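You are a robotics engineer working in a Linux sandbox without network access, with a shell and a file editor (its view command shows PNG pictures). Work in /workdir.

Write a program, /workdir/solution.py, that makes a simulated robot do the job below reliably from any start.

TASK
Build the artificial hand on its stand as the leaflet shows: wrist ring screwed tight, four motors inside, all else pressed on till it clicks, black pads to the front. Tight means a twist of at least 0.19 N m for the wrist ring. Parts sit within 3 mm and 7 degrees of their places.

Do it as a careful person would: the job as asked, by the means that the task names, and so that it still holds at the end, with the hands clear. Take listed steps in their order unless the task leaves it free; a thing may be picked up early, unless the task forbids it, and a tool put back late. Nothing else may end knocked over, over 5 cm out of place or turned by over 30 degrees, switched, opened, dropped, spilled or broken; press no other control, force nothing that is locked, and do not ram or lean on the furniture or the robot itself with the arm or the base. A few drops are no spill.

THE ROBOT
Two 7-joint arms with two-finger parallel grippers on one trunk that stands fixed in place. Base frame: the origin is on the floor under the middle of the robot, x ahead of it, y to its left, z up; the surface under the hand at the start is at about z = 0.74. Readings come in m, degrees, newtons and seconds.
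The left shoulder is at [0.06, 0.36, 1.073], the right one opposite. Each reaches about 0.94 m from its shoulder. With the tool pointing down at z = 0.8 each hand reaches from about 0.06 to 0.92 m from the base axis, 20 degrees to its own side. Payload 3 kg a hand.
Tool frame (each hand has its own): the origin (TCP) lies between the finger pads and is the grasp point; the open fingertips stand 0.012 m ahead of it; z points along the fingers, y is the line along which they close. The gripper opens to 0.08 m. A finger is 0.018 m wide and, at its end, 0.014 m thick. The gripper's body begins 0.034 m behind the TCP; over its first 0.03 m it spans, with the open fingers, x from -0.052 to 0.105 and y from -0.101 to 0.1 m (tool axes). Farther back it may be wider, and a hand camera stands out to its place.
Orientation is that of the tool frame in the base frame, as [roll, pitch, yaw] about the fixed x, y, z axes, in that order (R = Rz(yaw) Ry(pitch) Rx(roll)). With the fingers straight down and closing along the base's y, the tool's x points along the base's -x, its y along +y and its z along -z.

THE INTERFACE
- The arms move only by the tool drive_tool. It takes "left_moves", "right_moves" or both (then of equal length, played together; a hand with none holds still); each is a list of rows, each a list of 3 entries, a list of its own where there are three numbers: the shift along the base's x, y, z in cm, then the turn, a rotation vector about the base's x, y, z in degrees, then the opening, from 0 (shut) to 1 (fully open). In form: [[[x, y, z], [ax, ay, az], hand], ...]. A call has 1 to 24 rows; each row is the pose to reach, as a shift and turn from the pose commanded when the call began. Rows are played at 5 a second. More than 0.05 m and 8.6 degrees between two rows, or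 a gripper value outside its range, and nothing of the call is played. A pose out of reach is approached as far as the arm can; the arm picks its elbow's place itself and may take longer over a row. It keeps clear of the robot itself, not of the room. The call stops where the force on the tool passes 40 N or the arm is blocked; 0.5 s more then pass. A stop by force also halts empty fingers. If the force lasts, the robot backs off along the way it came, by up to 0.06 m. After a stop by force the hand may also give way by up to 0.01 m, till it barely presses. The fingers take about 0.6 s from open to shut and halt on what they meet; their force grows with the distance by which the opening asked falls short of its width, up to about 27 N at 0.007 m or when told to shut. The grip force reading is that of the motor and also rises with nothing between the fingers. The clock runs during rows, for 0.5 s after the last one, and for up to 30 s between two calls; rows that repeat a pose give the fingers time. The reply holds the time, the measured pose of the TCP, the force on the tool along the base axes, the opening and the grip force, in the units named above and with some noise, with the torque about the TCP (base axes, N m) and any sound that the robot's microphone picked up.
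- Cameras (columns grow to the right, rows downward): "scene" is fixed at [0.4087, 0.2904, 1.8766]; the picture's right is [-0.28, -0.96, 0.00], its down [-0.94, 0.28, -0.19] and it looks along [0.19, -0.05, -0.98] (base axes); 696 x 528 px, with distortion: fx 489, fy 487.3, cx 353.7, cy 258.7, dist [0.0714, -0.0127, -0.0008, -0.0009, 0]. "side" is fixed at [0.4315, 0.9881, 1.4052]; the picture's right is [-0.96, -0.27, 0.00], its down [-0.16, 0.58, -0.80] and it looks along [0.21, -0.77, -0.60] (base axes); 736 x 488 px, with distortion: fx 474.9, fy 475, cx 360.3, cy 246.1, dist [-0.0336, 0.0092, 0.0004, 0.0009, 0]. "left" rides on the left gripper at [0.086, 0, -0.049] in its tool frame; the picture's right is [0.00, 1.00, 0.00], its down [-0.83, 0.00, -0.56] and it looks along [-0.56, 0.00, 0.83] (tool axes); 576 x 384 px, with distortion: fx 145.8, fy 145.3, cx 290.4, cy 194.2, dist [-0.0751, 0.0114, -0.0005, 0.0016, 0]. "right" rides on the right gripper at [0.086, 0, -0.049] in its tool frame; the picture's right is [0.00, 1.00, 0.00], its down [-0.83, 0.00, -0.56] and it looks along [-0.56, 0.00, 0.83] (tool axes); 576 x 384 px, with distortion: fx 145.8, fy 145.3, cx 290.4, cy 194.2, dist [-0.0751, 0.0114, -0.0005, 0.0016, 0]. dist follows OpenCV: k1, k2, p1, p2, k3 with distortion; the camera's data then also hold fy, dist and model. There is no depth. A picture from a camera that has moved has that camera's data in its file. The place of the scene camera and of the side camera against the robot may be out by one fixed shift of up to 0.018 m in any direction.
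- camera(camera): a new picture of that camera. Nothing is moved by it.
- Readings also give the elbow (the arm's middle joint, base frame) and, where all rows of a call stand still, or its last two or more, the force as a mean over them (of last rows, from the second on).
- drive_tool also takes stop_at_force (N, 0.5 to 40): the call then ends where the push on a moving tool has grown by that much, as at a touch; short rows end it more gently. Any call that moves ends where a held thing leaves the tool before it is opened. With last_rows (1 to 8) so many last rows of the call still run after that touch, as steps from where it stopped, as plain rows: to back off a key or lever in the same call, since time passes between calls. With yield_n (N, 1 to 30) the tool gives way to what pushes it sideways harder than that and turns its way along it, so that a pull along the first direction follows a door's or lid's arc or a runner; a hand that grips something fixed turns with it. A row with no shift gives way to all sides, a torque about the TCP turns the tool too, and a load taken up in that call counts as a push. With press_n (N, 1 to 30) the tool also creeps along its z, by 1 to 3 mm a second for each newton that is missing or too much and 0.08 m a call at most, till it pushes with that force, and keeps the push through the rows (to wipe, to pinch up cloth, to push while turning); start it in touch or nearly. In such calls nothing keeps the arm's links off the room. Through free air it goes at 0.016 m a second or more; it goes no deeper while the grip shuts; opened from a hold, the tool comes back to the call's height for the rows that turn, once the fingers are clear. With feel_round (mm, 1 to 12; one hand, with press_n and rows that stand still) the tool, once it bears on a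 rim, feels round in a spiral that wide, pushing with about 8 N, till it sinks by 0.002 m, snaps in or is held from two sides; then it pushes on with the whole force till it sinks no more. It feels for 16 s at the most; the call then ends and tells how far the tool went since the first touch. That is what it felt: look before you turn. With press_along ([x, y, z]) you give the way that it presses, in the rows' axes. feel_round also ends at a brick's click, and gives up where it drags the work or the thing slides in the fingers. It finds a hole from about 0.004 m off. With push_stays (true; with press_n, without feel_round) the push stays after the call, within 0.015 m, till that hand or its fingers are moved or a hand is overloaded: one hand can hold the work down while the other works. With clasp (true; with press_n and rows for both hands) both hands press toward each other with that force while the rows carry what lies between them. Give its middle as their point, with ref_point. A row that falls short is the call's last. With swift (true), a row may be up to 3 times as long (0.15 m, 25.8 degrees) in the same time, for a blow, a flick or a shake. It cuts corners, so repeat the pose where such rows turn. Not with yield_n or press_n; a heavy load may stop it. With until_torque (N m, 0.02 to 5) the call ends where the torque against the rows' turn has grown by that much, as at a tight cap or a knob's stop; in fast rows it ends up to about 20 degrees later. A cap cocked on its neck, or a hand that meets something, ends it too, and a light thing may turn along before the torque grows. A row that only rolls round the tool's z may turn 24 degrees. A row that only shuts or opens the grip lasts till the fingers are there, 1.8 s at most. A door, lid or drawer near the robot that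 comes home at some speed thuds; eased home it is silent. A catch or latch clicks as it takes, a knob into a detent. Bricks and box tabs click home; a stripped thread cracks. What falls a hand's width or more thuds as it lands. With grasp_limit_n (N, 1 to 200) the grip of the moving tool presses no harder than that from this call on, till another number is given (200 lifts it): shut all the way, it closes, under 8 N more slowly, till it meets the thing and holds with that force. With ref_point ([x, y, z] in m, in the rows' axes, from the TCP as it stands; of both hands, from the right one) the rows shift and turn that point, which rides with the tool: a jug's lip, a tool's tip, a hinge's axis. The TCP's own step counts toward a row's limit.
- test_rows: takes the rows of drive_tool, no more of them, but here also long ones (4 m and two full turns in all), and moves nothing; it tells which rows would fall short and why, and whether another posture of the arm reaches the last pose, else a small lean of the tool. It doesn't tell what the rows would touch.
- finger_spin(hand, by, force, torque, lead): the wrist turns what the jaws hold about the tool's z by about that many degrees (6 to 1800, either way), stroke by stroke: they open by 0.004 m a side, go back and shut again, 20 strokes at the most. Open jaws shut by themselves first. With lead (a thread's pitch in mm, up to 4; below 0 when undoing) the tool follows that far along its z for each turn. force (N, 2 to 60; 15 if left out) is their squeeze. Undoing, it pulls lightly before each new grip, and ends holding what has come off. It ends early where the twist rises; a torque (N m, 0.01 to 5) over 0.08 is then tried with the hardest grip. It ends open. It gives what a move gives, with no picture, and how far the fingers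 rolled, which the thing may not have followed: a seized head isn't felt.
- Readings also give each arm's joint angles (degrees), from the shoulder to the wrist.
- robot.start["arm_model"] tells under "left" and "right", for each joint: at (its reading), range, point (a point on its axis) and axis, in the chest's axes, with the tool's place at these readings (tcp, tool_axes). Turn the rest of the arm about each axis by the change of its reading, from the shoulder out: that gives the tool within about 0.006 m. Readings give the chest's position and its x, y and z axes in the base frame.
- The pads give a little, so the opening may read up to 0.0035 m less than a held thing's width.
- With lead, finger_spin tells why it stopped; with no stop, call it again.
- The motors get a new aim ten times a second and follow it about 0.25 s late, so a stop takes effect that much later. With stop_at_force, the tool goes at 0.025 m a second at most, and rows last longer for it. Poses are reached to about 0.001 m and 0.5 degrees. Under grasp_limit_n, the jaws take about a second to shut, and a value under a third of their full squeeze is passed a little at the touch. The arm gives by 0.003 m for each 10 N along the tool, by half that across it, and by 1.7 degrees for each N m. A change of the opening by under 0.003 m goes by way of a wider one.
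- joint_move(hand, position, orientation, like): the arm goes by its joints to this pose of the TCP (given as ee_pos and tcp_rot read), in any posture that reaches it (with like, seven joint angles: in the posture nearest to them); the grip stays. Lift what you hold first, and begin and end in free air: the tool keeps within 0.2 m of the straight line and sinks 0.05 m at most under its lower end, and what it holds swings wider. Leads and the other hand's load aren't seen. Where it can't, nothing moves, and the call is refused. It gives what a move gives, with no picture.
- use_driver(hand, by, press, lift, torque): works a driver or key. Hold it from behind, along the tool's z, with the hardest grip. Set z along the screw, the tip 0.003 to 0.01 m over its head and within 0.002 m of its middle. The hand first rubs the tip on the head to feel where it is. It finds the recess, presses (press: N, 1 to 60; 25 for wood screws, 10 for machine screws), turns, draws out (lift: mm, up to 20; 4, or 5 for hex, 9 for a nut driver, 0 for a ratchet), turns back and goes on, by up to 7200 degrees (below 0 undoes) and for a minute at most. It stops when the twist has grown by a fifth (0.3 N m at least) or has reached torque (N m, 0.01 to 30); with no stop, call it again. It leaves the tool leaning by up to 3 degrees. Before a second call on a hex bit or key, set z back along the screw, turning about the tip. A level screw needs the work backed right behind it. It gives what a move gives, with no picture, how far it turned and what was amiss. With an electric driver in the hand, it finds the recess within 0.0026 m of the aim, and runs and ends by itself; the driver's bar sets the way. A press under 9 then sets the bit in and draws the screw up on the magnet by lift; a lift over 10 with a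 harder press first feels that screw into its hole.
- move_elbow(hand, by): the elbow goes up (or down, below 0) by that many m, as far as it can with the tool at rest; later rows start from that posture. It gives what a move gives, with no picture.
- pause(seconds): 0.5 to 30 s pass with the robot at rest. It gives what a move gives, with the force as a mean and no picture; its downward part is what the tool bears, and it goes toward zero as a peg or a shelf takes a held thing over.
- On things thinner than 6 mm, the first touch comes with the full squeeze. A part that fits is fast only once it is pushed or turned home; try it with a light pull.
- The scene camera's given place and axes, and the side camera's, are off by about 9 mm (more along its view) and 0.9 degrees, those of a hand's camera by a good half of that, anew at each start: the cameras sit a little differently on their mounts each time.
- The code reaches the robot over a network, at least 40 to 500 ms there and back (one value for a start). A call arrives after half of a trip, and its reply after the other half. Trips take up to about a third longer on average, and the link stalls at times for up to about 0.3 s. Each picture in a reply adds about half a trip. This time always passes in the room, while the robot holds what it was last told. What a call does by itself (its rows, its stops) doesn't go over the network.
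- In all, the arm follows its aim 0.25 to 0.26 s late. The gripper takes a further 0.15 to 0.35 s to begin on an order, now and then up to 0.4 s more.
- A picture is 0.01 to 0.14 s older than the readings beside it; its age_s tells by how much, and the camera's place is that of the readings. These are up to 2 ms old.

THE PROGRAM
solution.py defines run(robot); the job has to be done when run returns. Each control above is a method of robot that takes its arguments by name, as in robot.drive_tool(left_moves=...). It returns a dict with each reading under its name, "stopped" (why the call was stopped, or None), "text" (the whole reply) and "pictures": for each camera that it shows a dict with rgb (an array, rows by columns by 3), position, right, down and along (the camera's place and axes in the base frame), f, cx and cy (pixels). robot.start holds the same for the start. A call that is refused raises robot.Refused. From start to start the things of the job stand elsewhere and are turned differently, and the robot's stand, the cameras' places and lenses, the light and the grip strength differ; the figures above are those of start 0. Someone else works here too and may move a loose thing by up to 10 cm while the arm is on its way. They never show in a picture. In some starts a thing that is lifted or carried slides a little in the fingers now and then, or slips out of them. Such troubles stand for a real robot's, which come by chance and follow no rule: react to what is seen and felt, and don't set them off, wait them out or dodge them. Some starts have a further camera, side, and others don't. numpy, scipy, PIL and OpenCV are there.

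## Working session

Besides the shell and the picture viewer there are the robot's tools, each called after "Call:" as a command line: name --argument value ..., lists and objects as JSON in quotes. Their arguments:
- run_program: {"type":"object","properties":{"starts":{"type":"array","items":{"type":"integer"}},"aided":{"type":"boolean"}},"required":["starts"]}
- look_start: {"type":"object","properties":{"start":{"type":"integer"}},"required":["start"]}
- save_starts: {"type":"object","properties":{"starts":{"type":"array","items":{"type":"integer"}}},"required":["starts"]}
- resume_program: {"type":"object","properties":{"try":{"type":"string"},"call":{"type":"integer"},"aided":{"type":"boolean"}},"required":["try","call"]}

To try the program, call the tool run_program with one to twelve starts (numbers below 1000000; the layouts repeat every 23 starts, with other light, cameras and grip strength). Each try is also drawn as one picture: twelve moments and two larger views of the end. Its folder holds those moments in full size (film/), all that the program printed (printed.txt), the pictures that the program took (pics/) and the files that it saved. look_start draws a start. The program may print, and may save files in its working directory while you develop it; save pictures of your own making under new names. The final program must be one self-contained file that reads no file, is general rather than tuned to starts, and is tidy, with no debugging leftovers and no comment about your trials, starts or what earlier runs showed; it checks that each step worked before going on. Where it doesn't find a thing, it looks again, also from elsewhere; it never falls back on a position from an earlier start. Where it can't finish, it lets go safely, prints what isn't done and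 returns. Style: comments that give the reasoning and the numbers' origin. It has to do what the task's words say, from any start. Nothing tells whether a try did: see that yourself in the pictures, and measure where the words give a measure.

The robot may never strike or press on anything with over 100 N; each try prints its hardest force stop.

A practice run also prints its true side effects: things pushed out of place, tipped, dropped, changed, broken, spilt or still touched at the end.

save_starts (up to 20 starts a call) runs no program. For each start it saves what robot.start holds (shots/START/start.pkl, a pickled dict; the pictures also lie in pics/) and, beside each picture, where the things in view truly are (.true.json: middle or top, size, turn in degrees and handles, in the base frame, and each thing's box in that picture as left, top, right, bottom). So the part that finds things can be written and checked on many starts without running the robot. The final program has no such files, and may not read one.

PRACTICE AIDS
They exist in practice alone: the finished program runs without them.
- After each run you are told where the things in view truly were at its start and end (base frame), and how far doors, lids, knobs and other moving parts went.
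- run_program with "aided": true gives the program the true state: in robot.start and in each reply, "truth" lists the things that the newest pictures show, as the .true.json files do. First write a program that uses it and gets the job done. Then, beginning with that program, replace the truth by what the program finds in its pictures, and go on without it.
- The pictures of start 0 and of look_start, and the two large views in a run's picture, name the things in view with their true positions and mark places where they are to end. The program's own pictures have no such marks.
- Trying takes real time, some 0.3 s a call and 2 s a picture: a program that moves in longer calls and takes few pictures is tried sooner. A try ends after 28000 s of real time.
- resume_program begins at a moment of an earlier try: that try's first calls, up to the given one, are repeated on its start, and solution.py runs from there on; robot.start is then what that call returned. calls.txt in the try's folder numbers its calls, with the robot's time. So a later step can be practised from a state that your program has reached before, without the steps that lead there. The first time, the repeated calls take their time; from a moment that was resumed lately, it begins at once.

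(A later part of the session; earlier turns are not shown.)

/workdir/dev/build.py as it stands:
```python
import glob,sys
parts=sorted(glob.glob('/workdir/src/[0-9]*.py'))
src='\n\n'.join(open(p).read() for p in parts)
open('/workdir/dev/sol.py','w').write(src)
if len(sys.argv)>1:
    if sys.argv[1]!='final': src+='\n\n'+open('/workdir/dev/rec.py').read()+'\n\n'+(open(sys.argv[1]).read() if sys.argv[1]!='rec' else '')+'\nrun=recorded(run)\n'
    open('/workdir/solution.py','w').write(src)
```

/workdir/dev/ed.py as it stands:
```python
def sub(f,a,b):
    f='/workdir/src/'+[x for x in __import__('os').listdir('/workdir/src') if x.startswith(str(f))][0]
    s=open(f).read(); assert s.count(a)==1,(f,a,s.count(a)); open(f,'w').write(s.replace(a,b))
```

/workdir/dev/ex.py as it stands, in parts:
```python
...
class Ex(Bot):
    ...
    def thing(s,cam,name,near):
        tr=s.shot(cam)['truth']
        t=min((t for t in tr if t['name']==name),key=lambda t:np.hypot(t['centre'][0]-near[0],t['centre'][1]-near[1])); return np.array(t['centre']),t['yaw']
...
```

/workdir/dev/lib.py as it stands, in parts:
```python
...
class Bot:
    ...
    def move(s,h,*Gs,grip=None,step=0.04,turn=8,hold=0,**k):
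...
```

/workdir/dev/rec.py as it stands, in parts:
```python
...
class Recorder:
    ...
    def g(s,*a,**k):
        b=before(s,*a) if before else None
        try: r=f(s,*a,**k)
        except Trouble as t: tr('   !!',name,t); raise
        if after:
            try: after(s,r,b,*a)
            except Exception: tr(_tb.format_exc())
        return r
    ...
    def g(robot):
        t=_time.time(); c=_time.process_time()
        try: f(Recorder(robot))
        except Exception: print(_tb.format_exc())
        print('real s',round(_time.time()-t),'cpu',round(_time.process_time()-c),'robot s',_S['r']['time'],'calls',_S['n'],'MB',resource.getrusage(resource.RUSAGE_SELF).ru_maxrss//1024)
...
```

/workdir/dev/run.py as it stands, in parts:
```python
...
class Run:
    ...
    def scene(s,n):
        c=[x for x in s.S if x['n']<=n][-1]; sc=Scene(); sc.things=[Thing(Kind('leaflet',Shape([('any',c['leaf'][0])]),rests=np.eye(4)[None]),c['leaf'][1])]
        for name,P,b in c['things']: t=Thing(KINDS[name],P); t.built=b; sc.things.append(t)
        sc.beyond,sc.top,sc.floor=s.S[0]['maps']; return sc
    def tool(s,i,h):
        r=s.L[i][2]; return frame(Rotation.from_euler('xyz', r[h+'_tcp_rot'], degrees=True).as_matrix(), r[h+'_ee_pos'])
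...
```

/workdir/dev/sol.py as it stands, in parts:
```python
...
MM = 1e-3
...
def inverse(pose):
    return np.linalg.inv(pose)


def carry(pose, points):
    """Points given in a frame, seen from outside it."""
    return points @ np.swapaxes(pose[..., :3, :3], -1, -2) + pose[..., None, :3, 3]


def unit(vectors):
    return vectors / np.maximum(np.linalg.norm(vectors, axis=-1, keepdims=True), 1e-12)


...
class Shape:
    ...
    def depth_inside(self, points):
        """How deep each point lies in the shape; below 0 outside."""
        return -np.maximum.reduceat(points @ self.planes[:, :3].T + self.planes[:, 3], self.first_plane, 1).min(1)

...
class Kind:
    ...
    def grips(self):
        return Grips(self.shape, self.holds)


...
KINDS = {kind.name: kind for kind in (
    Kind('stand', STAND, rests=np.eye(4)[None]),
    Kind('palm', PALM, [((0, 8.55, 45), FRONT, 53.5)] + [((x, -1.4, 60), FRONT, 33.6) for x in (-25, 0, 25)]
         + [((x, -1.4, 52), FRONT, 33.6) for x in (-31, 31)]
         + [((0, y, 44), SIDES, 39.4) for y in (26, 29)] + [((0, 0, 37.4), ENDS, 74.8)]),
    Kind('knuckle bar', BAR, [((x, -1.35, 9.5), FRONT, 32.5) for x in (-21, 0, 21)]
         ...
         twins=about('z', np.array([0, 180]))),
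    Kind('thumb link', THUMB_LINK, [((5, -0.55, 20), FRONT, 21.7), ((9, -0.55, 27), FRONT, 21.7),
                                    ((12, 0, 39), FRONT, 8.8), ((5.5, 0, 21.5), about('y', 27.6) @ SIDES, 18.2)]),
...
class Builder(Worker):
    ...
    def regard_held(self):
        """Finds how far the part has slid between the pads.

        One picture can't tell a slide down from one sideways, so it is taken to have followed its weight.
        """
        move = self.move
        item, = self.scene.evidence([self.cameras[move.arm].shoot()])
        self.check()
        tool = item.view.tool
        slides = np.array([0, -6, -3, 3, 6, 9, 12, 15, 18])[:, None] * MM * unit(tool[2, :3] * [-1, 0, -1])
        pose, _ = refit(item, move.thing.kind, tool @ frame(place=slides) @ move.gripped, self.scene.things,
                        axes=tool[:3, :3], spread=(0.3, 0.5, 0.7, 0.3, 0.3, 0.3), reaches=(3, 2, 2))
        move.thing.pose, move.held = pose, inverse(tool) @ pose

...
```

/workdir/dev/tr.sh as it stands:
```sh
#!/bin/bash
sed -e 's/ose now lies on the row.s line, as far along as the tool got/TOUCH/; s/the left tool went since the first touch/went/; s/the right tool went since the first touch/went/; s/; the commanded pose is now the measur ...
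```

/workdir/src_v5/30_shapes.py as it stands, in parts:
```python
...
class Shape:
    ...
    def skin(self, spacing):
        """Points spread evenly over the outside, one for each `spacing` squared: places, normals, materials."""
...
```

```bash
cd /workdir/dev; ./tr.sh 042_start78 | cut -c1-190 | grep -n -B22 -A12 -E "!! " | head -100
```

```text
37- 100 272.8 {'sf': 3} pos [758.4 128.3 906.3] F [0.0, 0.0, -1.0] w 10.8 TOUCH 
38- 100 272.8 touch - home [-1.8 -0. 22.2] home [760.2 128.3 884.1]
39- 101 279.6 {'press_n': 5, 'feel_round': 4} pos [760.6 127.4 884.8] F [-0.9, 0.6, 0.7] [-0.31, 0.2, 2.98] w 10.8 d from two sides [('went', [0.002, -0.0007, -0.0218])]
40- 102 281.0 {'press_n': 4} pos [760.7 127.4 884.7] F [-0.2, -0.4, 3.9] [-1.05, 0.49, 3.3] w 10.8 
41- 104 283.4 let go E [ 0.1 -0.6 0. ] yaw -34.0 tilt 0.0/0
42- 104 283.4 MOVE l motor [0.744 0.587 0.757] z0 pick -24/0 o12 put -75/0 o12 tcp[-0. -0. 36.] w12 c2.6 -> [0.76 0.149 0.849]
43- 106 288.6 confirm moved [ 2.6 0.8 0. -0. -0. 1. ] E [ 2.4 -1.5 -2. ] yaw 49.9 tilt 0.0/0
44- 108 291.3 {'sf': 4} pos [746. 586.4 774. ] F [-0.1, 0.2, 0.2] w 24.0 
45- 111 293.7 held moved [-0. 0.1 0.5 -0. 0. -0. ] E [ 2. -0.6 -2. ] yaw -25.0 tilt 0.2/0 | plan E [ 2. -0.6 -2.5] yaw -25.0 tilt 0.2/0
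46- 111 293.7 picked w 11.0
47- 113 298.6 held moved [ 0.1 -0. -0.2 0. -0. 0. ] E [ 1. -1.9 -0.9] yaw -25.8 tilt 0.3/0 | plan E [ 1.1 -1.9 -0.7] yaw -25.8 tilt 0.3/0
48- 114 300.1 {'sf': 3} pos [760. 150.6 907.7] F [-0.1, 0.2, -0.5] w 11.0 
49- 115 301.4 {'sf': 3} pos [760.4 150.4 903.6] F [0.1, -0.1, -0.2] w 11.0 TOUCH 
50- 115 301.4 touch - home [ 0.3 0.5 20.9] home [760.1 149.9 882.7]
51- 116 308.8 {'press_n': 5, 'feel_round': 4} pos [760.3 150.4 892.6] F [0.4, -1.8, 0.6] [-0.73, -0.91, 3.83] w 11.2 d from two sides [('went', [-0.0004, 0.0001, -0.011])]
52- 118 310.9 {'press_n': 5} pos [760.4 150.3 892.1] F [-1.4, 0.3, 5.2] [-1.34, 0.36, 3.86] w 11.2 
53- 121 314.1 held moved [-0.1 0. 0.5 -0. 0. -0. ] E [ 0.2 -0.3 -1.9] yaw -30.1 tilt 0.2/7 | plan E [ 0.1 -0.2 -2.3] yaw -30.1 tilt 0.2/7
54- 122 315.5 {'sf': 3} pos [760.6 149. 908. ] F [-0.9, -0.4, 1.4] w 11.2 
55- 123 316.8 {'sf': 3} pos [760.1 149.7 902. ] F [-0.3, 0.4, 0.2] w 11.2 TOUCH 
56- 123 316.8 touch - home [ 0.2 -0.2 19.7] home [759.9 149.9 882.3]
57- 124 319.8 {'press_n': 5, 'feel_round': 4} pos [760.1 149.8 891. ] F [-0.7, -0.5, 1.3] [0.11, 0.87, 1.69] w 11.2 d from two sides [('went', [0.0001, -0.0003, -0.0106])]
58- 126 322.0 {'press_n': 5} pos [760.2 149.9 890.5] F [-1.6, 0.1, 4.8] [-0.82, 0.49, 3.74] w 11.2 
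59: 127 323.2 !! press_on the motor did not go home
60- 129 327.5 held moved [-0. -0. -0.1 0. 0. 0. ] E [ 1.5 -0.8 -1.6] yaw -29.9 tilt 0.5/6 | plan E [ 1.5 -0.9 -1.5] yaw -29.9 tilt 0.5/6
61- 131 330.7 {'sf': 2} pos [809.1 310.8 772.5] F [0.0, 0.2, 0.1] w 11.2 TOUCH 
62- 134 334.2 let go E [-1. 1. 0.] yaw -30.0 tilt 0.0/0
63- 134 334.2 MOVE l motor [0.746 0.541 0.76 ] z0 pick -27/0 o12 put -105/0 o12 tcp[-0. -0. 36.] w12 c2.7 -> [0.76 0.149 0.849]
64- 137 339.0 confirm moved [-0.2 -0.2 0. -0. 0. -0.1] E [-0.4 -0.5 1.2] yaw -14.0 tilt 0.0/0
65- 139 341.7 {'sf': 4} pos [743.5 541. 777.8] F [-0.2, 0.0, 0.1] w 24.2 
66- 142 344.0 held moved [ 0. 0. -0.2 -0. -0. -0. ] E [-0.2 0.2 1.1] yaw -29.1 tilt 0.4/1 | plan E [-0.2 0.2 1.2] yaw -29.1 tilt 0.4/1
67- 142 344.0 picked w 11.1
68- 144 348.6 held moved [ 0. -0. -0. 0. -0. -0.] E [-0.2 0.3 0.8] yaw -29.6 tilt 0.1/1 | plan E [-0.2 0.3 0.8] yaw -29.6 tilt 0.1/1
69- 145 349.9 {'sf': 3} pos [759.3 151.1 910.6] F [-0.2, -0.1, 0.0] w 11.1 
70- 146 351.1 {'sf': 3} pos [760.2 150.7 905.7] F [-0.6, 0.6, -1.1] w 11.1 TOUCH 
71- 146 351.1 touch - home [-0.4 -0.3 22. ] home [760.6 151. 883.7]
--
150- 255 533.0 {'sf': 3} pos [760.9 128.7 933.3] F [0.6, -0.2, -0.5] w 17.7 TOUCH 
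151- 255 533.0 touch - home [-0. 0.3 9. ] home [760.9 128.4 924.3]
152- 256 535.4 {'press_n': 5, 'feel_round': 4} pos [761.1 128.3 924.8] F [0.5, -0.3, 1.4] [0.4, -0.34, 2.31] w 17.7 d from two sides snap [('went', [0.0001, -0.0003, -0.0007])]
153- 258 537.8 let go E [ 0.3 0.4 -0.2] yaw 0.0 tilt 0.0/0
154- 258 537.8 MOVE l finger link [0.644 0.697 0.765] z0 pick 13/5 o12 put -90/5 o8 tcp[-0. -1. 27.] w20 c2.7 -> [0.76 0.149 0.898]
155- 261 543.8 confirm moved [ 0.1 -0. 0. 0. -0. 0.4] E [-0.4 0.3 0. ] yaw 0.6 tilt 0.0/0
156- 263 547.5 {'sf': 4} pos [645.4 696.3 767.2] F [0.3, -0.3, 0.2] w 31.6 
157- 266 550.3 held moved [ 0.3 -0. 0.2 -0.1 -0.1 0.1] E [-0.5 0.2 0.3] yaw -0.2 tilt 0.3/1 | plan E [-0.7 0.1 0.1] yaw -0.3 tilt 0.3/1
158- 266 550.3 picked w 19.3
159- 268 557.1 {'sf': 4} pos [758.5 148.5 945.5] F [-0.1, -0.3, -0.1] w 19.2 
160- 269 557.1 held moved [-0. 0.1 -0.1 0.1 -0. -0. ] E [-0.4 0.8 0.4] yaw -0.5 tilt 0.4/0 | plan E [-0.5 0.8 0.5] yaw -0.5 tilt 0.3/0
161- 270 558.4 {'sf': 3} pos [760. 149.4 938.5] F [0.9, 0.2, 0.4] w 19.2 
162- 271 559.7 {'sf': 3} pos [759.8 149.1 934.6] F [-0.3, 0.2, 1.0] w 19.2 TOUCH 
163- 271 559.7 touch - home [0.6 0. 9.7] home [759.2 149.1 924.9]
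164- 272 562.4 {'press_n': 5, 'feel_round': 4} pos [759.2 149.2 925.7] F [0.4, 0.2, 0.9] [-1.51, -0.07, 2.36] w 19.2 d from two sides snap [('went', [-0.0009, 0.0003, -0.0085])]
165- 274 564.8 let go E [ 0.3 0.4 -0.2] yaw -1.0 tilt 0.0/0
166- 274 564.8 MOVE l finger link [0.663 0.154 0.765] z0 pick -42/10 o12 put -90/10 o8 tcp[-0. -1. 27.] w20 c2.8 -> [0.76 0.17 0.895]
167- 277 569.2 confirm moved [ 0.1 -0.4 -0. 0. -0. -0.6] E [-0.4 -0.7 0. ] yaw -0.2 tilt 0.0/0
168- 279 572.9 {'sf': 4} pos [663. 152.5 766.7] F [-0.4, -0.4, -0.2] w 31.1 
169- 282 575.2 held moved [ 0.1 0.1 0.2 0. -0. -0. ] E [ 0.6 0.2 -0.2] yaw -0.3 tilt 0.2/0 | plan E [ 0.5 0.2 -0.4] yaw -0.3 tilt 0.2/0
170- 282 575.2 picked w 19.1
171- 284 581.3 {'sf': 4} pos [759.1 168.7 948.7] F [1.0, -0.7, -0.1] w 19.1 TOUCH 
172: 284 581.3 !! travel stopped in row 6 (left hand): the force on the tool changed by as much as was asked; the commanded pTOUCH
173: 284 581.3 !! lower_onto stopped in row 6 (left hand): the force on the tool changed by as much as was asked; the commanded pTOUCH
174: 284 581.3 !! press_on stopped in row 6 (left hand): the force on the tool changed by as much as was asked; the commanded pTOUCH
175- 286 587.2 held moved [ 0.1 0. -0.5 -0.1 0. 0. ] E [ 0. -0.4 -0.4] yaw 0.4 tilt 0.3/0 | plan E [-0.1 -0.4 0.1] yaw 0.4 tilt 0.3/0
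176- 288 590.1 {'sf': 2} pos [650.6 91.2 766.8] F [-0.4, 0.8, 0.1] w 19.1 TOUCH 
177- 291 593.3 let go E [-0. -1. 0.] yaw 0.0 tilt 0.0/0
178- 291 593.3 MOVE l finger link [0.65 0.09 0.765] z0 pick 165/30 o12 put 90/30 o12 tcp[-6. -1. 37.] w20 c3.5 -> [0.76 0.17 0.895]
179- 294 600.9 confirm moved [-1.3 0.9 0. 0. 0. -1.3] E [-1. 0.2 0. ] yaw -1.3 tilt 0.0/0
180- 296 604.4 {'sf': 4} pos [644. 92.4 776.4] F [0.7, 0.2, -0.2] w 31.4 
181- 299 606.8 held moved [ 0.1 -0.1 -0.3 -0.1 0.1 -0. ] E [-0.6 -0.1 -0.3] yaw 0.6 tilt 0.1/0 | plan E [-0.8 -0. 0. ] yaw 0.6 tilt 0.2/0
182- 299 606.8 picked w 19.0
183- 302 618.9 {'sf': 4} pos [758.3 174.2 952.7] F [-0.2, 0.0, 0.4] w 19.1 
184- 303 618.9 held moved [ 0.2 0.1 -3.2 0.1 -0.1 0. ] E [ 0.3 0.7 -1.1] yaw -0.7 tilt 0.2/1 | plan E [0.3 0.9 2. ] yaw -0.7 tilt 0.1/1
185- 304 620.4 {'sf': 3} pos [758.9 176.9 947.9] F [0.0, 0.1, -0.9] w 19.1 
186- 305 622.0 {'sf': 3} pos [758.7 176.2 934.7] F [-0.4, 0.2, -1.7] w 19.1 TOUCH snap
```

```bash
cd /workdir/dev; export OMP_NUM_THREADS=1; ./tr.sh 042_start74 | sed -n 126,133p | cut -c1-200; grep -n -A12 "^THUMB_LINK" ../src/30_shapes.py; grep -n -A14 "def finger_pieces" ../src/30_shapes.py; cat > e.py <<'E'
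from run import *
R=Run('042_start74'); L=R.L
for i in (244,245,246): print(L[i][2]['text'][:420].replace('\n',' | '),'\n')
k=KINDS['thumb link']; g=k.grips
for w in np.unique(g.widths):
    m=g.widths==w; print(w,m.sum())
sc=R.scene(240); t=[t for t in sc.things if t.kind is k][0]
T=R.tool(244,'left'); pts=carry(inverse(T)@t.pose,np.vstack([k.shape.skin(1*MM)[0],k.shape.corners]))
m=(np.abs(pts[:,0])<0.009)&(np.abs(pts[:,1])>0.0055); print('nearest shoulder z in tool',pts[m][:,2].min())
E
python e.py
```

```text
 239 632.8 MOVE l thumb link [0.893 0.528 0.762] z0 pick -150/20 o24 put 90/20 o18 tcp[ 9. -0. 47.] w9 c10.6 -> [0.757 0.102 0.829]
 242 638.1 confirm moved [-0.9 -0.2 -0. 0. 0. -0.5] E [-1.2 0. -0.1] yaw 0.2 tilt 0.0/0
 244 641.7 {'sf': 4} pos [895.9 528.5 787.8] F [0.6, -0.7, 0.1] w 32.2 
 245 643.1 {} pos [896.7 528.8 790.1] F [-0.7, 0.1, 0.6] [-0.77, 0.58, 1.56] w 8.3 after the stop) 
 247 644.5 held moved [-0.5 0. 6.9 0. 0.1 0. ] E [3.1 3.2 7.9] yaw 0.2 tilt 0.4/2 | plan E [3.6 3.4 1. ] yaw 0.2 tilt 0.4/2
 247 644.5 picked w 8.3
 250 656.0 {'sf': 4} pos [757.5 88. 936. ] F [1.1, -1.5, 0.6] w 8.3 TOUCH 
 250 656.0 !! travel stopped in row 2 (left hand): the force on the tool changed by as much as was asked; the commanded pTOUCH
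138:THUMB_LINK = Shape([
139-    ('yellow', rect(0, 8.8, 8.8, 1.5) + block(1.5, 11, 10.3, 10.3, 2.5)),
140-    ('yellow', rect(11, 10.3, 10.3, 2.5) + rect(32, 10.2, 10.3, 2.5, 11) + rect(33.5, 8.7, 8.8, 1.5, 11)),
141-    peg(33.5, 43.8, 12), ('black', rect(13.9, 7.1, 1.5, 0, 1.3, -9.9) + rect(27.6, 7.1, 1.5, 0, 9.4, -9.9))])
142-THUMB_TIP = Shape([
143-    ('yellow', block(0, 9, 10, 10, 2)),
144-    ('yellow', rect(9, 10, 10, 2) + rect(23.7, 10, 9.75, 2, y=-1.25) + rect(31.2, 10, 9.7, 2, y=-4.5)
145-     + rect(34.2, 9.5, 5.9, 2, y=-7.6) + rect(35.8, 8, 2.4, 1, y=-8.4)),
146-    ('black', rect(14.3, 7, 1.5, y=-10.6) + rect(32.1, 7, 1.5, y=-12.8))])
147-LINK = Shape([
148-    ('white', rect(0, 7.5, 7.5, 1.5) + block(1.5, 37, 9, 9, 2.5) + rect(40, 7.5, 7.5, 1.5)),
149-    peg(40, 50), ('black', block(14, 34, 6, 1.8, y=-8.8))])
150-TIP = Shape([
157:def finger_pieces(opening):
158-    """Both fingers in the tool frame: they reach 12 mm past the TCP and widen towards the gripper's body."""
159-    pieces = []
160-    for side in (-1, 1):
161-        inner = opening / MM / 2
162-        pieces += [('robot', block(-9, 12, 9, 7, y=side * (inner + 7))),
163-                   ('robot', rect(-9, 9.5, 7, y=side * (inner + 9)) + block(-34, -20, 10.5, 8, y=side * (inner + 20)))]
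164-    return pieces
165-
166-
167-# The rest of the hand in the tool frame, measured with the other hand's camera.
168-HAND_PIECES = [
169-    ('robot', rect(-34, 19, 101, 10) + rect(-95, 31, 101, 15) + rect(-105, 31, 80, 15)),  # body
170-    ('robot', block(-82, -45, 11, 16, x=-41)),  # plug
171-    ('robot', rod(-175, -105, 46, sides=16)), ('robot', block(-160, -115, 25, 30, 10, y=-62))]  # wrist
time: 641.7 | left_ee_pos: [0.8959, 0.5285, 0.7878] | left_tcp_rot: [-179.9, -20.0, 29.1] | left_ft_force: [0.6, -0.7, 0.1] | left_torque: [-0.04, 0.0, 0.01] | left_width: 0.0322 | left_gripper_force: 0.0 | left_joint angles: [-16.9, 77.2, 14.4, 41.8, -27.1, 44.4, -150.2] | left_elbow: [0.3776, 0.4332, 1.0669] | right_ee_pos: [0.5792, -0.521, 1.0605] | right_tcp_rot: [-180.0, -20.0, -179.8] | right_ft_force: [1.0, -0.2, -0.1] | right_torque 

time: 643.1 | left_ee_pos: [0.8967, 0.5288, 0.7901] | left_tcp_rot: [179.6, -20.0, 29.3] | left_ft_force: [-0.7, 0.1, 0.6] | left_mean force: [-0.77, 0.58, 1.56] | left_torque: [0.01, 0.0, 0.04] | left_width: 0.0083 | left_gripper_force: 31.5 | left_joint angles: [-17.0, 77.2, 14.7, 41.6, -26.8, 44.4, -150.5] | left_elbow: [0.3776, 0.4332, 1.0669] | right_ee_pos: [0.5793, -0.521, 1.0604] | right_tcp_rot: [-180.0, -20.0, -179.7] | right_ft_f 

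time: 644.5 | left_ee_pos: [0.8962, 0.5297, 0.8159] | left_tcp_rot: [179.6, -20.0, 29.3] | left_ft_force: [-0.3, 0.3, -0.5] | left_torque: [0.0, 0.0, 0.01] | left_width: 0.0083 | left_gripper_force: 31.1 | left_joint angles: [-17.8, 72.9, 15.0, 45.8, -26.9, 44.7, -150.1] | left_elbow: [0.3739, 0.4394, 1.0898] | right_ee_pos: [0.5793, -0.5209, 1.0605] | right_tcp_rot: [-180.0, -20.0, -179.8] | right_ft_force: [-0.2, -0.7, -0.7] | right_torqu 

0.0088 36
0.0182 174
0.0217 904
nearest shoulder z in tool 0.01199142937127401
```

```bash
cd /workdir/dev; export OMP_NUM_THREADS=1; grep -h -E "(MOVE|STAGE) . thumb link.* w9 " ../runs/*/trace.txt | cut -c1-170 | head; echo; grep -l -E "(MOVE|STAGE) . thumb link.* w9 " ../runs/*/trace.txt; echo; cat > e1.py <<'E'
from ed import sub
sub(45,'''                if contact > 0.08 and hand.depth_inside(points).max() < 0:
''','''                # With 2 mm to spare ahead, or the closing fingers would wedge a shoulder of the part against the table.
                if contact > 0.08 and hand.depth_inside(points - [0, 0, 2 * MM]).max() < 0:
''')
E
cat > e.py <<'E'
from sol import *
print({n:[(round(w*1e3),int((k.grips.widths==w).sum())) for w in np.unique(k.grips.widths)] for n,k in KINDS.items() if k.holds})
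E
python e.py; python e1.py; python build.py; python e.py; sed -n 50,80p kin.py | cut -c1-260
```

```text
 208  511.9 MOVE l thumb link [0.894 0.527 0.762] z0 pick -150/20 o24 put 90/20 o18 tcp[ 9. -0. 47.] w9 c10.6 -> [0.757 0.102 0.829]
 277  668.9 MOVE l thumb link [0.75  0.21  0.762] z0 pick -45/10 o21 put -90/10 o21 tcp[10.  0. 48.] w9 c5.7 -> [0.807 0.051 0.829]
 302  732.2 MOVE l thumb link [0.67  0.05  0.762] z0 pick -90/10 o21 put -90/10 o21 tcp[10.  0. 48.] w9 c5.8 -> [0.807 0.051 0.829]
 230  531.4 MOVE l thumb link [0.71  0.19  0.762] z0 pick -90/10 o21 put -90/10 o21 tcp[10.  0. 48.] w9 c6.1 -> [0.806 0.051 0.829]
 240  526.6 MOVE l thumb link [0.71  0.19  0.762] z0 pick -90/10 o21 put -90/10 o21 tcp[10.  0. 48.] w9 c6.2 -> [0.807 0.052 0.829]
 258  554.9 MOVE r thumb link [0.67  0.05  0.762] z0 pick 90/30 o18 put 90/30 o18 tcp[18.  0. 49.] w9 c9.5 -> [0.807 0.052 0.829]
 239  632.8 MOVE l thumb link [0.893 0.528 0.762] z0 pick -150/20 o24 put 90/20 o18 tcp[ 9. -0. 47.] w9 c10.6 -> [0.757 0.102 0.829]

../runs/023_start28/trace.txt
../runs/026_start29/trace.txt
../runs/030_start52/trace.txt
../runs/041_start75/trace.txt
../runs/042_start74/trace.txt

{'palm': [(34, 644), (39, 374), (54, 78), (75, 203)], 'knuckle bar': [(32, 957), (70, 78)], 'wrist ring': [(44, 456)], 'battery': [(13, 420), (32, 1670)], 'thumb link': [(9, 36), (18, 174), (22, 904)], 'thumb tip': [(20, 456), (22, 456)], 'motor': [(12, 856)], 'finger link': [(18, 456), (20, 456)], 'fingertip': [(18, 456), (19, 456)]}
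{'palm': [(34, 531), (39, 330), (54, 58), (75, 173)], 'knuckle bar': [(32, 914), (70, 46)], 'wrist ring': [(44, 456)], 'battery': [(13, 404), (32, 1638)], 'thumb link': [(9, 18), (18, 178), (22, 896)], 'thumb tip': [(20, 456), (22, 456)], 'motor': [(12, 842)], 'finger link': [(18, 456), (20, 456)], 'fingertip': [(18, 456), (19, 456)]}
    if tweak: tweak(sc)
    try: j.run(); j.finish()
    except Exception: print(traceback.format_exc()[-300:])
    print(st,'done',j.done,'stagings',sum(not f for f,_,_ in j.log),'worst %.1f'%max([c for f,c,_ in j.log if f]+[0]),'robot s %.0f'%R.t,'calls',R.calls,'cpu %.0f'%(time.time()-t0),'top %.2f'%R.top,'jm',R.jm,*['\n      ! '+n for n in R.notes],flush=True)
    for f,c,d in j.log:
        if verbose>1 or (verbose and not f): print('   ',d)
    return j
if __name__=='__main__':
    for st in map(int,sys.argv[2:]): sim(st,int(sys.argv[1]))
```

```bash
cd /workdir/dev; export OMP_NUM_THREADS=1; ./tr.sh 041_start75 | awk '$1>=236 && $1<=275' | cut -c1-190; echo; ./tr.sh 030_start52 | awk '$1>=230 && $1<=246' | cut -c1-190; (time python kin.py 1 6 17 5) 2>&1 | cut -c1-170 | tail -40
```

```text
 236 518.9 {'sf': 3} pos [839.4 109.8 905.1] F [-0.5, -0.3, -0.3] w 32.0 
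 237 520.0 {'sf': 3} pos [839.8 109.5 901.5] F [-0.3, -1.1, 0.2] w 32.0 TOUCH 
 237 520.0 touch - home [ 0.7 -0.4 17.8] home [839.1 109.9 883.7]
 238 524.3 {'press_n': 5, 'feel_round': 4} pos [838.8 110. 883.2] F [0.2, -0.9, -0.3] [-1.35, 0.13, 1.76] w 32.0 d from two sides snap [('went', [-0.0009, 0.0005, -0.0181])]
 240 526.6 let go 
 240 526.6 MOVE l thumb link [0.71 0.19 0.762] z0 pick -90/10 o21 put -90/10 o21 tcp[10. 0. 48.] w9 c6.2 -> [0.807 0.052 0.829]
 243 531.6 confirm moved [ 0.2 -0. -0. 0. 0. 0.4] E [ 1. -0.2 -0.1] yaw 0.4 tilt 0.0/0
 245 534.3 {'sf': 4} pos [711.7 184.7 789.1] F [0.3, 0.2, -1.1] w 29.4 
 248 536.9 held moved [-0.1 -0.5 0.5 -0. -0. 0. ] E [ 0.8 0.2 -0.3] yaw 0.7 tilt 0.1/2 | plan E [ 1.3 0.1 -0.8] yaw 0.7 tilt 0.1/2
 248 536.9 picked w 8.3
 250 543.7 {'sf': 4} pos [809.5 40.2 898.7] F [-0.8, -0.5, -0.2] w 8.3 
 251 543.7 held moved [ 0.1 0.5 5.8 0. 0. -0. ] E [0.9 0.4 5.8] yaw 0.7 tilt 0.2/1 | plan E [ 0.5 0.5 -0. ] yaw 0.7 tilt 0.2/1
 251 543.7 !! lower_onto the thumb link has shifted too far in the fingers
 251 543.7 !! press_on the thumb link has shifted too far in the fingers
 253 548.8 held moved [-0.1 -0.4 -5.7 -0. -0. 0. ] E [0.4 0.3 0.1] yaw 0.3 tilt 0.0/1 | plan E [0.8 0.2 5.8] yaw 0.3 tilt 0.0/1
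 255 551.8 {'sf': 2} pos [672.6 44.8 789. ] F [0.1, 0.1, 0.3] w 8.3 TOUCH 
 258 554.9 let go E [-1. -0. -0.1] yaw 0.0 tilt 0.0/0
 258 554.9 MOVE r thumb link [0.67 0.05 0.762] z0 pick 90/30 o18 put 90/30 o18 tcp[18. 0. 49.] w9 c9.5 -> [0.807 0.052 0.829]
 259 559.1 parked left [ 4. 44. 24. 97. -12. 38. -60.] [-18. 11. 3. 104. -6. 84. -13.]
 261 564.2 confirm moved [-1.4 1.4 -0. 0. 0. 0.1] E [ 0.4 1.4 -0.1] yaw 0.1 tilt 0.0/0
 263 566.9 {'sf': 4} pos [672.7 38.9 789.3] F [0.7, 0.0, -0.3] w 26.5 
 266 569.2 held moved [ 0. -0.4 0.1 0. 0. -0. ] E [ 0.3 1.7 -0. ] yaw -0.9 tilt 0.0/0 | plan E [ 0.6 1.8 -0.1] yaw -0.9 tilt 0.0/0
 266 569.2 picked w 8.1
 268 575.6 {'sf': 4} pos [808.3 31.8 897.9] F [0.9, 0.7, -0.5] w 8.1 
 269 575.6 held moved [ 0.1 -0.2 0.1 -0. -0. -0. ] E [ 0.1 1.1 -0.3] yaw -0.9 tilt 0.2/0 | plan E [ 0.3 1.3 -0.4] yaw -0.9 tilt 0.2/0
 270 576.9 {'sf': 3} pos [806.9 33.7 891.3] F [0.3, 0.0, -0.2] w 8.1 
 271 578.0 {'sf': 3} pos [807.5 33.3 888.4] F [0.6, 0.0, 0.4] w 8.1 TOUCH 
 271 578.0 touch - home [-0.2 -0.5 10.7] home [807.7 33.8 877.7]
 272 581.0 {'press_n': 5, 'feel_round': 4} pos [806.8 34.7 878.7] F [1.2, 2.6, 1.0] [-0.04, 1.05, 2.03] w 8.0 d from two sides snap [('went', [-0.0002, 0.0017, -0.0088])]
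 274 583.3 let go E [ 0.6 0.1 -0.6] yaw -0.1 tilt 0.0/0
 274 583.3 MOVE r thumb tip [0.748 0.014 0.758] z0 pick 65/21 o17 put 91/21 o17 tcp[ 4. -3. 32.] w22 c3.6 -> [0.807 0.04 0.862]

 230 531.4 let go 
 230 531.4 MOVE l thumb link [0.71 0.19 0.762] z0 pick -90/10 o21 put -90/10 o21 tcp[10. 0. 48.] w9 c6.1 -> [0.806 0.051 0.829]
 232 536.5 confirm moved [ 0.3 -0. 0. 0. 0. -0.2] E [-0.1 -0.3 -0.1] yaw -0.2 tilt 0.0/0
 234 539.3 {'sf': 4} pos [710.4 185.9 787.1] F [0.3, 0.0, 0.1] w 29.2 
 237 541.6 held moved [-0.2 -0.6 -0.8 -0.1 0. 0. ] E [-0.2 -0.1 0.1] yaw -1.5 tilt 0.3/3 | plan E [ 0.3 -0.3 1. ] yaw -1.5 tilt 0.3/3
 237 541.6 picked w 8.2
 239 546.1 held moved [ 0.2 -0.1 0.7 0.1 -0. -0. ] E [-0.1 0.1 0.7] yaw -0.9 tilt 0.2/2 | plan E [-0. 0.3 -0. ] yaw -0.8 tilt 0.2/2
 241 549.3 {'sf': 3} pos [806.8 41.3 877.8] F [3.6, -2.1, -0.8] w 8.2 TOUCH snap
 241 549.3 touch - home [-0.1 -0.9 2.1] home [806.9 42.2 875.7]
 243 551.7 let go E [-0.3 -0.1 -0.6] yaw -1.2 tilt 0.0/0
 243 551.7 MOVE r thumb tip [0.747 0.014 0.758] z0 pick 65/21 o17 put 91/21 o17 tcp[ 3. -3. 29.] w22 c3.3 -> [0.806 0.039 0.862]
 244 556.3 parked left [ 13. 65. 20. 42. -9. 71. -67.] [-14. 12. -2. 103. -5. 84. -14.]
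6 done 18 stagings 7 worst 8.2 robot s 627 calls 296 cpu 36 top 1.02 jm 5
    l palm [0.91 0.19] z0 pick -71/40 o12 put -60/40 o12 tcp[-29.  -1.  65.] w34 c10.2 -> [0.6  0.14] z0
    l thumb link [0.77 0.09] z0 pick -12/5 o12 put -30/5 o12 tcp[ 8. -1. 39.] w22 c9.1 -> [0.71 0.19] z0
    r battery [ 0.74 -0.23] z0 pick -12/0 o12 put 45/0 o12 tcp[-0.  0. 35.] w13 c8.7 -> [0.67 0.05] z0
    r finger link [0.62 0.27] z90 pick 70/30 o12 put -165/60 o12 tcp[10. -1. 33.] w20 c9.4 -> [0.71 0.23] z0
    r fingertip [ 0.73 -0.15] z0 pick -36/0 o12 put 60/0 o12 tcp[-0. -2. 24.] w18 c3.9 -> [0.71 0.01] z0
    r fingertip [ 0.83 -0.26] z0 pick 86/0 o12 put 135/0 o12 tcp[ 0. -2. 24.] w18 c3.9 -> [0.69 0.07] z0
    l fingertip [ 0.8  -0.07] z90 pick -175/50 o13 put -63/41 o20 tcp[-10.  -4.  36.] w19 c12.5 -> [0.69 0.07] z0
17 done 18 stagings 6 worst 3.9 robot s 589 calls 283 cpu 30 top 1.02 jm 1
    l palm [0.89 0.19] z0 pick -17/10 o12 put -90/10 o12 tcp[ 0. 31. 53.] w39 c7.2 -> [0.6  0.24] z0
    r battery [ 0.84 -0.04] z0 pick 58/30 o12 put 60/30 o12 tcp[ 3. -0. 37.] w13 c6.1 -> [0.69 0.21] z0
    l finger link [0.72 0.66] z90 pick -61/30 o12 put 105/60 o12 tcp[ 0.  8. 32.] w18 c7.5 -> [0.81 0.33] z0
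    r fingertip [ 0.61 -0.24] z0 pick 111/0 o12 put 60/0 o12 tcp[-0. -2. 27.] w18 c3.8 -> [0.71 0.05] z0
    r fingertip [ 0.72 -0.37] z0 pick -48/5 o12 put 45/5 o12 tcp[-0. -2. 24.] w18 c3.9 -> [0.69 0.11] z0
    r fingertip [ 0.75 -0.31] z0 pick 55/10 o12 put 150/10 o12 tcp[ 0. -2. 24.] w18 c4.0 -> [0.69 0.11] z0
5 done 18 stagings 3 worst 12.7 robot s 512 calls 250 cpu 27 top 1.03 jm 4
    l palm [0.73 0.06] z0 pick -104/0 o12 put -75/0 o12 tcp[-0.  9. 48.] w54 c2.1 -> [0.64 0.08] z0
    l knuckle bar [0.84 0.07] z0 pick -69/20 o12 put -150/20 o12 tcp[ 3. -1. 18.] w32 c6.3 -> [0.65 0.25] z0
    r fingertip [ 0.74 -0.24] z0 pick 135/5 o12 put 165/5 o12 tcp[-0. -2. 24.] w18 c4.1 -> [0.67 0.07] z0

real	1m35.294s
user	1m33.175s
sys	0m2.531s
```

```bash
cd /workdir/dev; export OMP_NUM_THREADS=1; cat > e1.py <<'E'
from ed import sub
sub(70,'''        slides = np.array([0, -6, -3, 3, 6, 9, 12, 15, 18])[:, None] * MM * unit(tool[2, :3] * [-1, 0, -1])
''','''        most = 8 * MM - carry(move.gripped, move.thing.shape.corners)[:, 2].min()  # farther, and it would have left the pads
        slides = np.array([0, -6, -3, 3, 6, 9, 12, 15, 18]) * MM
        slides = slides[slides <= max(most, 0), None] * unit(tool[2, :3] * [-1, 0, -1])
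''')
E
python e1.py; python build.py rec; python -c "import sol"
```

```text
(no output)
```

Call:
run_program --starts '[82,83,84,85,86,87]' --aided true

```text
start 82: the program ran to its end; ended at 989 s after 431 calls; force stops 0; side effects: none; picture: runs/043_start82/film.png
truly, at the start (base frame, m): finger motor middle [0.77, 0.508, 0.757], turned 117.0 degrees; finger motor middle [0.713, 0.475, 0.759], turned -94.0 degrees; finger motor middle [0.71, 0.429, 0.759], turned -94.0 degrees; finger motor middle [0.708, 0.383, 0.759], turned -94.0 degrees; wrist ring middle [0.724, 0.274, 0.75], turned -57.0 degrees; hand palm middle [0.58, 0.217, 0.777], turned -14.0 degrees; knuckle bar middle [0.839, 0.2, 0.758], turned 85.0 degrees; finger link middle [0.833, 0.439, 0.765], turned -72.0 degrees; fingertip middle [0.689, 0.18, 0.762], turned -140.0 degrees; finger link middle [0.901, 0.59, 0.765], turned 159.0 degrees; fingertip middle [0.832, 0.039, 0.762], turned 119.0 degrees; finger link middle [0.56, 0.614, 0.765], turned 34.0 degrees; fingertip middle [0.637, 0.017, 0.762], turned -10.0 degrees; finger link middle [0.755, 0.195, 0.765], turned 87.0 degrees; fingertip middle [0.71, -0.088, 0.762], turned -176.0 degrees; thumb link middle [0.551, 0.497, 0.762], turned -44.0 degrees
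truly, at the end (base frame, m): finger motor middle [0.76, 0.142, 0.866], turned 68.0 degrees; finger motor middle [0.76, 0.12, 0.866], turned -135.0 degrees; finger motor middle [0.76, 0.099, 0.866], turned -128.0 degrees; finger motor middle [0.76, 0.079, 0.866], turned -112.0 degrees; wrist ring middle [0.76, 0.11, 0.786], turned -66.0 degrees; hand palm middle [0.768, 0.098, 0.834], turned -90.0 degrees; knuckle bar middle [0.759, 0.11, 0.89], turned -90.0 degrees; finger link middle [0.759, 0.078, 0.92], turned -90.0 degrees; fingertip middle [0.757, 0.141, 0.954], turned -90.0 degrees; finger link middle [0.759, 0.141, 0.916], turned -90.0 degrees; fingertip middle [0.757, 0.078, 0.958], turned -90.0 degrees; finger link middle [0.759, 0.1, 0.923], turned -90.0 degrees; fingertip middle [0.757, 0.099, 0.961], turned -90.0 degrees; finger link middle [0.759, 0.12, 0.92], turned -90.0 degrees; fingertip middle [0.757, 0.121, 0.958], turned -90.0 degrees; thumb link middle [0.756, 0.046, 0.851], turned -90.0 degrees
Every part is fitted.
real s 1124 cpu 120 robot s 988.3 calls 431 MB 472

start 83: the program ran to its end; ended at 874 s after 402 calls; force stops 0; side effects: none; picture: runs/043_start83/film.png
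truly, at the start (base frame, m): finger motor middle [0.741, 0.573, 0.757], turned 58.0 degrees; finger motor middle [0.835, 0.51, 0.759], turned -64.0 degrees; finger motor middle [0.856, 0.469, 0.759], turned -64.0 degrees; finger motor middle [0.876, 0.427, 0.759], turned -64.0 degrees; wrist ring middle [0.722, 0.274, 0.75], turned 153.0 degrees; hand palm middle [0.842, 0.158, 0.777], turned 158.0 degrees; knuckle bar middle [0.59, 0.045, 0.758], turned 12.0 degrees; finger link middle [0.549, 0.297, 0.765], turned -146.0 degrees; fingertip middle [0.672, 0.061, 0.762], turned -108.0 degrees; finger link middle [0.673, 0.131, 0.765], turned 71.0 degrees; fingertip middle [0.802, -0.103, 0.762], turned -107.0 degrees; finger link middle [0.635, 0.182, 0.765], turned -2.0 degrees; fingertip middle [0.542, -0.044, 0.762], turned 134.0 degrees; finger link middle [0.664, 0.628, 0.765], turned -14.0 degrees; fingertip middle [0.554, -0.143, 0.762], turned -80.0 degrees; thumb link middle [0.606, 0.127, 0.762], turned 89.0 degrees
truly, at the end (base frame, m): finger motor middle [0.76, 0.079, 0.866], turned 23.0 degrees; finger motor middle [0.76, 0.099, 0.866], turned -122.0 degrees; finger motor middle [0.76, 0.121, 0.866], turned -109.0 degrees; finger motor middle [0.76, 0.141, 0.866], turned -139.0 degrees; wrist ring middle [0.76, 0.11, 0.786], turned 145.0 degrees; hand palm middle [0.768, 0.098, 0.834], turned -90.0 degrees; knuckle bar middle [0.759, 0.11, 0.89], turned -90.0 degrees; finger link middle [0.759, 0.078, 0.92], turned -90.0 degrees; fingertip middle [0.757, 0.12, 0.958], turned -90.0 degrees; finger link middle [0.759, 0.141, 0.916], turned -90.0 degrees; fingertip middle [0.757, 0.141, 0.954], turned -89.0 degrees; finger link middle [0.759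, 0.12, 0.92], turned -90.0 degrees; fingertip middle [0.757, 0.079, 0.958], turned -90.0 degrees; finger link middle [0.759, 0.099, 0.923], turned -90.0 degrees; fingertip middle [0.757, 0.1, 0.961], turned -90.0 degrees; thumb link middle [0.757, 0.046, 0.851], turned -90.0 degrees
Every part is fitted.
real s 992 cpu 110 robot s 873.4 calls 402 MB 415

start 84: the program ran to its end; ended at 834 s after 398 calls; force stops 0; side effects: none; picture: runs/043_start84/film.png
truly, at the start (base frame, m): finger motor middle [0.878, 0.587, 0.757], turned -147.0 degrees; finger motor middle [0.76, 0.473, 0.759], turned -90.0 degrees; finger motor middle [0.76, 0.427, 0.759], turned -90.0 degrees; finger motor middle [0.76, 0.381, 0.759], turned -90.0 degrees; wrist ring middle [0.832, 0.313, 0.75], turned -93.0 degrees; hand palm middle [0.948, 0.37, 0.777], turned -95.0 degrees; knuckle bar middle [0.656, 0.036, 0.758], turned 173.0 degrees; finger link middle [0.784, 0.219, 0.765], turned 42.0 degrees; fingertip middle [0.64, 0.153, 0.762], turned -77.0 degrees; finger link middle [0.697, 0.501, 0.765], turned -150.0 degrees; fingertip middle [0.702, -0.228, 0.762], turned 133.0 degrees; finger link middle [0.595, 0.182, 0.765], turned -29.0 degrees; fingertip middle [0.724, -0.078, 0.762], turned -137.0 degrees; finger link middle [0.687, 0.613, 0.765], turned -174.0 degrees; fingertip middle [0.741, -0.137, 0.762], turned -23.0 degrees; thumb link middle [0.696, 0.429, 0.762], turned 131.0 degrees
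truly, at the end (base frame, m): finger motor middle [0.76, 0.141, 0.866], turned 119.0 degrees; finger motor middle [0.76, 0.121, 0.866], turned -136.0 degrees; finger motor middle [0.76, 0.099, 0.866], turned -124.0 degrees; finger motor middle [0.761, 0.079, 0.866], turned -107.0 degrees; wrist ring middle [0.76, 0.11, 0.786], turned -99.0 degrees; hand palm middle [0.768, 0.098, 0.834], turned -89.0 degrees; knuckle bar middle [0.759, 0.11, 0.89], turned -90.0 degrees; finger link middle [0.759, 0.141, 0.916], turned -90.0 degrees; fingertip middle [0.757, 0.078, 0.958], turned -90.0 degrees; finger link middle [0.759, 0.078, 0.92], turned -90.0 degrees; fingertip middle [0.757, 0.142, 0.954], turned -90.0 degrees; finger link middle [0.759, 0.099, 0.923], turned -90.0 degrees; fingertip middle [0.757, 0.099, 0.961], turned -90.0 degrees; finger link middle [0.759, 0.12, 0.92], turned -90.0 degrees; fingertip middle [0.757, 0.12, 0.958], turned -90.0 degrees; thumb link middle [0.757, 0.046, 0.851], turned -91.0 degrees
wrist ring: the fingers did not close on the palm as meant
Every part is fitted.
real s 952 cpu 125 robot s 833.6 calls 398 MB 430

start 85: the program ran to its end; ended at 1274 s after 586 calls; force stops 0; side effects: none; picture: runs/043_start85/film.png
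truly, at the start (base frame, m): finger motor middle [0.737, 0.567, 0.759], turned -67.0 degrees; finger motor middle [0.755, 0.524, 0.759], turned -67.0 degrees; finger motor middle [0.772, 0.482, 0.759], turned -67.0 degrees; finger motor middle [0.724, 0.333, 0.757], turned 105.0 degrees; wrist ring middle [0.671, 0.3, 0.75], turned 102.0 degrees; hand palm middle [0.676, 0.181, 0.777], turned 84.0 degrees; knuckle bar middle [0.809, -0.004, 0.758], turned 128.0 degrees; finger link middle [0.553, 0.5, 0.765], turned 118.0 degrees; fingertip middle [0.572, 0.005, 0.762], turned 144.0 degrees; finger link middle [0.885, 0.33, 0.765], turned -84.0 degrees; fingertip middle [0.752, 0.112, 0.774], turned 177.0 degrees; finger link middle [0.55, 0.143, 0.765], turned -52.0 degrees; fingertip middle [0.661, -0.001, 0.762], turned 90.0 degrees; finger link middle [0.833, 0.304, 0.765], turned 89.0 degrees; fingertip middle [0.689, -0.276, 0.749], turned 81.0 degrees; thumb link middle [0.781, 0.371, 0.762], turned 110.0 degrees
truly, at the end (base frame, m): finger motor middle [0.76, 0.192, 0.866], turned -106.0 degrees; finger motor middle [0.76, 0.15, 0.866], turned -105.0 degrees; finger motor middle [0.76, 0.171, 0.866], turned -112.0 degrees; finger motor middle [0.76, 0.129, 0.866], turned 97.0 degrees; wrist ring middle [0.76, 0.16, 0.786], turned 169.0 degrees; hand palm middle [0.768, 0.148, 0.834], turned -90.0 degrees; knuckle bar middle [0.759, 0.16, 0.89], turned -90.0 degrees; finger link middle [0.759, 0.15, 0.923], turned -90.0 degrees; fingertip middle [0.757, 0.129, 0.958], turned -90.0 degrees; finger link middle [0.759, 0.191, 0.916], turned -90.0 degrees; fingertip middle [0.757, 0.15, 0.961], turned -90.0 degrees; finger link middle [0.759, 0.128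, 0.92], turned -90.0 degrees; fingertip middle [0.757, 0.192, 0.954], turned -91.0 degrees; finger link middle [0.759, 0.17, 0.92], turned -90.0 degrees; fingertip middle [0.757, 0.17, 0.958], turned -90.0 degrees; thumb link middle [0.756, 0.096, 0.851], turned -90.0 degrees
thumb tip: the thumb tip did not go home
thumb tip: the thumb tip slipped out
A picture is left out: stopped in row 1 (left hand): the held thing left the tool; the commanded pose is now the measured one
thumb tip: the thumb tip did not go home
fingertip: the fingertip slipped out
Every part is fitted.
real s 1444 cpu 154 robot s 1273.8 calls 586 MB 471

start 86: the program ran to its end; ended at 923 s after 444 calls; force stops 0; side effects: none; picture: runs/043_start86/film.png
truly, at the start (base frame, m): finger motor middle [0.716, 0.624, 0.757], turned 108.0 degrees; finger motor middle [0.786, 0.554, 0.759], turned -83.0 degrees; finger motor middle [0.791, 0.508, 0.759], turned -83.0 degrees; finger motor middle [0.797, 0.462, 0.759], turned -83.0 degrees; wrist ring middle [0.823, 0.305, 0.75], turned -173.0 degrees; hand palm middle [0.888, 0.186, 0.777], turned 73.0 degrees; knuckle bar middle [0.652, 0.149, 0.758], turned -169.0 degrees; finger link middle [0.723, 0.662, 0.75], turned -151.0 degrees; fingertip middle [0.719, -0.37, 0.762], turned -138.0 degrees; finger link middle [0.66, 0.628, 0.765], turned 25.0 degrees; fingertip middle [0.755, -0.307, 0.762], turned 146.0 degrees; finger link middle [0.601, 0.627, 0.765], turned 168.0 degrees; fingertip middle [0.614, -0.238, 0.762], turned 20.0 degrees; finger link middle [0.703, 0.3, 0.765], turned -66.0 degrees; fingertip middle [0.614, -0.194, 0.762], turned -98.0 degrees; thumb link middle [0.704, 0.082, 0.762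], turned -111.0 degrees
truly, at the end (base frame, m): finger motor middle [0.81, 0.17, 0.866], turned 61.0 degrees; finger motor middle [0.811, 0.128, 0.866], turned -120.0 degrees; finger motor middle [0.81, 0.191, 0.866], turned -114.0 degrees; finger motor middle [0.81, 0.15, 0.866], turned -122.0 degrees; wrist ring middle [0.81, 0.16, 0.786], turned 173.0 degrees; hand palm middle [0.818, 0.148, 0.834], turned -90.0 degrees; knuckle bar middle [0.809, 0.16, 0.89], turned -90.0 degrees; finger link middle [0.809, 0.191, 0.916], turned -90.0 degrees; fingertip middle [0.807, 0.17, 0.958], turned -89.0 degrees; finger link middle [0.809, 0.149, 0.923], turned -90.0 degrees; fingertip middle [0.807, 0.192, 0.954], turned -90.0 degrees; finger link middle [0.809, 0.17, 0.92], turned -90.0 degrees; fingertip middle [0.807, 0.15, 0.961], turned -90.0 degrees; finger link middle [0.809, 0.128, 0.92], turned -90.0 degrees; fingertip middle [0.807, 0.128, 0.958], turned -89.0 degrees; thumb link middle [0.806, 0.096, 0.851], turned -90.0 degrees
Every part is fitted.
real s 1030 cpu 128 robot s 923.3 calls 444 MB 426

start 87: the program ran to its end; ended at 1099 s after 505 calls; force stops 0; side effects: none; picture: runs/043_start87/film.png
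truly, at the start (base frame, m): finger motor middle [0.764, 0.493, 0.759], turned -95.0 degrees; finger motor middle [0.76, 0.447, 0.759], turned -95.0 degrees; finger motor middle [0.756, 0.401, 0.759], turned -95.0 degrees; finger motor middle [0.698, 0.318, 0.757], turned 173.0 degrees; wrist ring middle [0.588, 0.192, 0.75], turned 82.0 degrees; hand palm middle [0.804, 0.188, 0.777], turned 122.0 degrees; knuckle bar middle [0.685, -0.01, 0.758], turned 27.0 degrees; finger link middle [0.617, 0.58, 0.765], turned -37.0 degrees; fingertip middle [0.745, -0.173, 0.762], turned -123.0 degrees; finger link middle [0.834, 0.303, 0.765], turned -73.0 degrees; fingertip middle [0.748, -0.099, 0.762], turned -1.0 degrees; finger link middle [0.837, 0.385, 0.75], turned -111.0 degrees; fingertip middle [0.555, -0.164, 0.762], turned -167.0 degrees; finger link middle [0.657, 0.126, 0.765], turned 99.0 degrees; fingertip middle [0.865, -0.145, 0.762], turned 21.0 degrees; thumb link middle [0.855, 0.428, 0.762], turned -109.0 degrees
truly, at the end (base frame, m): finger motor middle [0.76, 0.121, 0.866], turned -130.0 degrees; finger motor middle [0.76, 0.141, 0.866], turned -126.0 degrees; finger motor middle [0.76, 0.099, 0.866], turned -135.0 degrees; finger motor middle [0.76, 0.078, 0.866], turned 163.0 degrees; wrist ring middle [0.76, 0.11, 0.786], turned 88.0 degrees; hand palm middle [0.768, 0.097, 0.834], turned -90.0 degrees; knuckle bar middle [0.759, 0.11, 0.89], turned -90.0 degrees; finger link middle [0.759, 0.078, 0.92], turned -90.0 degrees; fingertip middle [0.757, 0.12, 0.958], turned -90.0 degrees; finger link middle [0.759, 0.12, 0.92], turned -89.0 degrees; fingertip middle [0.757, 0.099, 0.961], turned -90.0 degrees; finger link middle [0.759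, 0.141, 0.916], turned -90.0 degrees; fingertip middle [0.757, 0.079, 0.958], turned -90.0 degrees; finger link middle [0.759, 0.099, 0.923], turned -90.0 degrees; fingertip middle [0.757, 0.141, 0.954], turned -90.0 degrees; thumb link middle [0.756, 0.046, 0.851], turned -91.0 degrees
palm: the palm slipped out
finger link: the finger link slipped out
Every part is fitted.
real s 1175 cpu 143 robot s 1098.4 calls 505 MB 586
```

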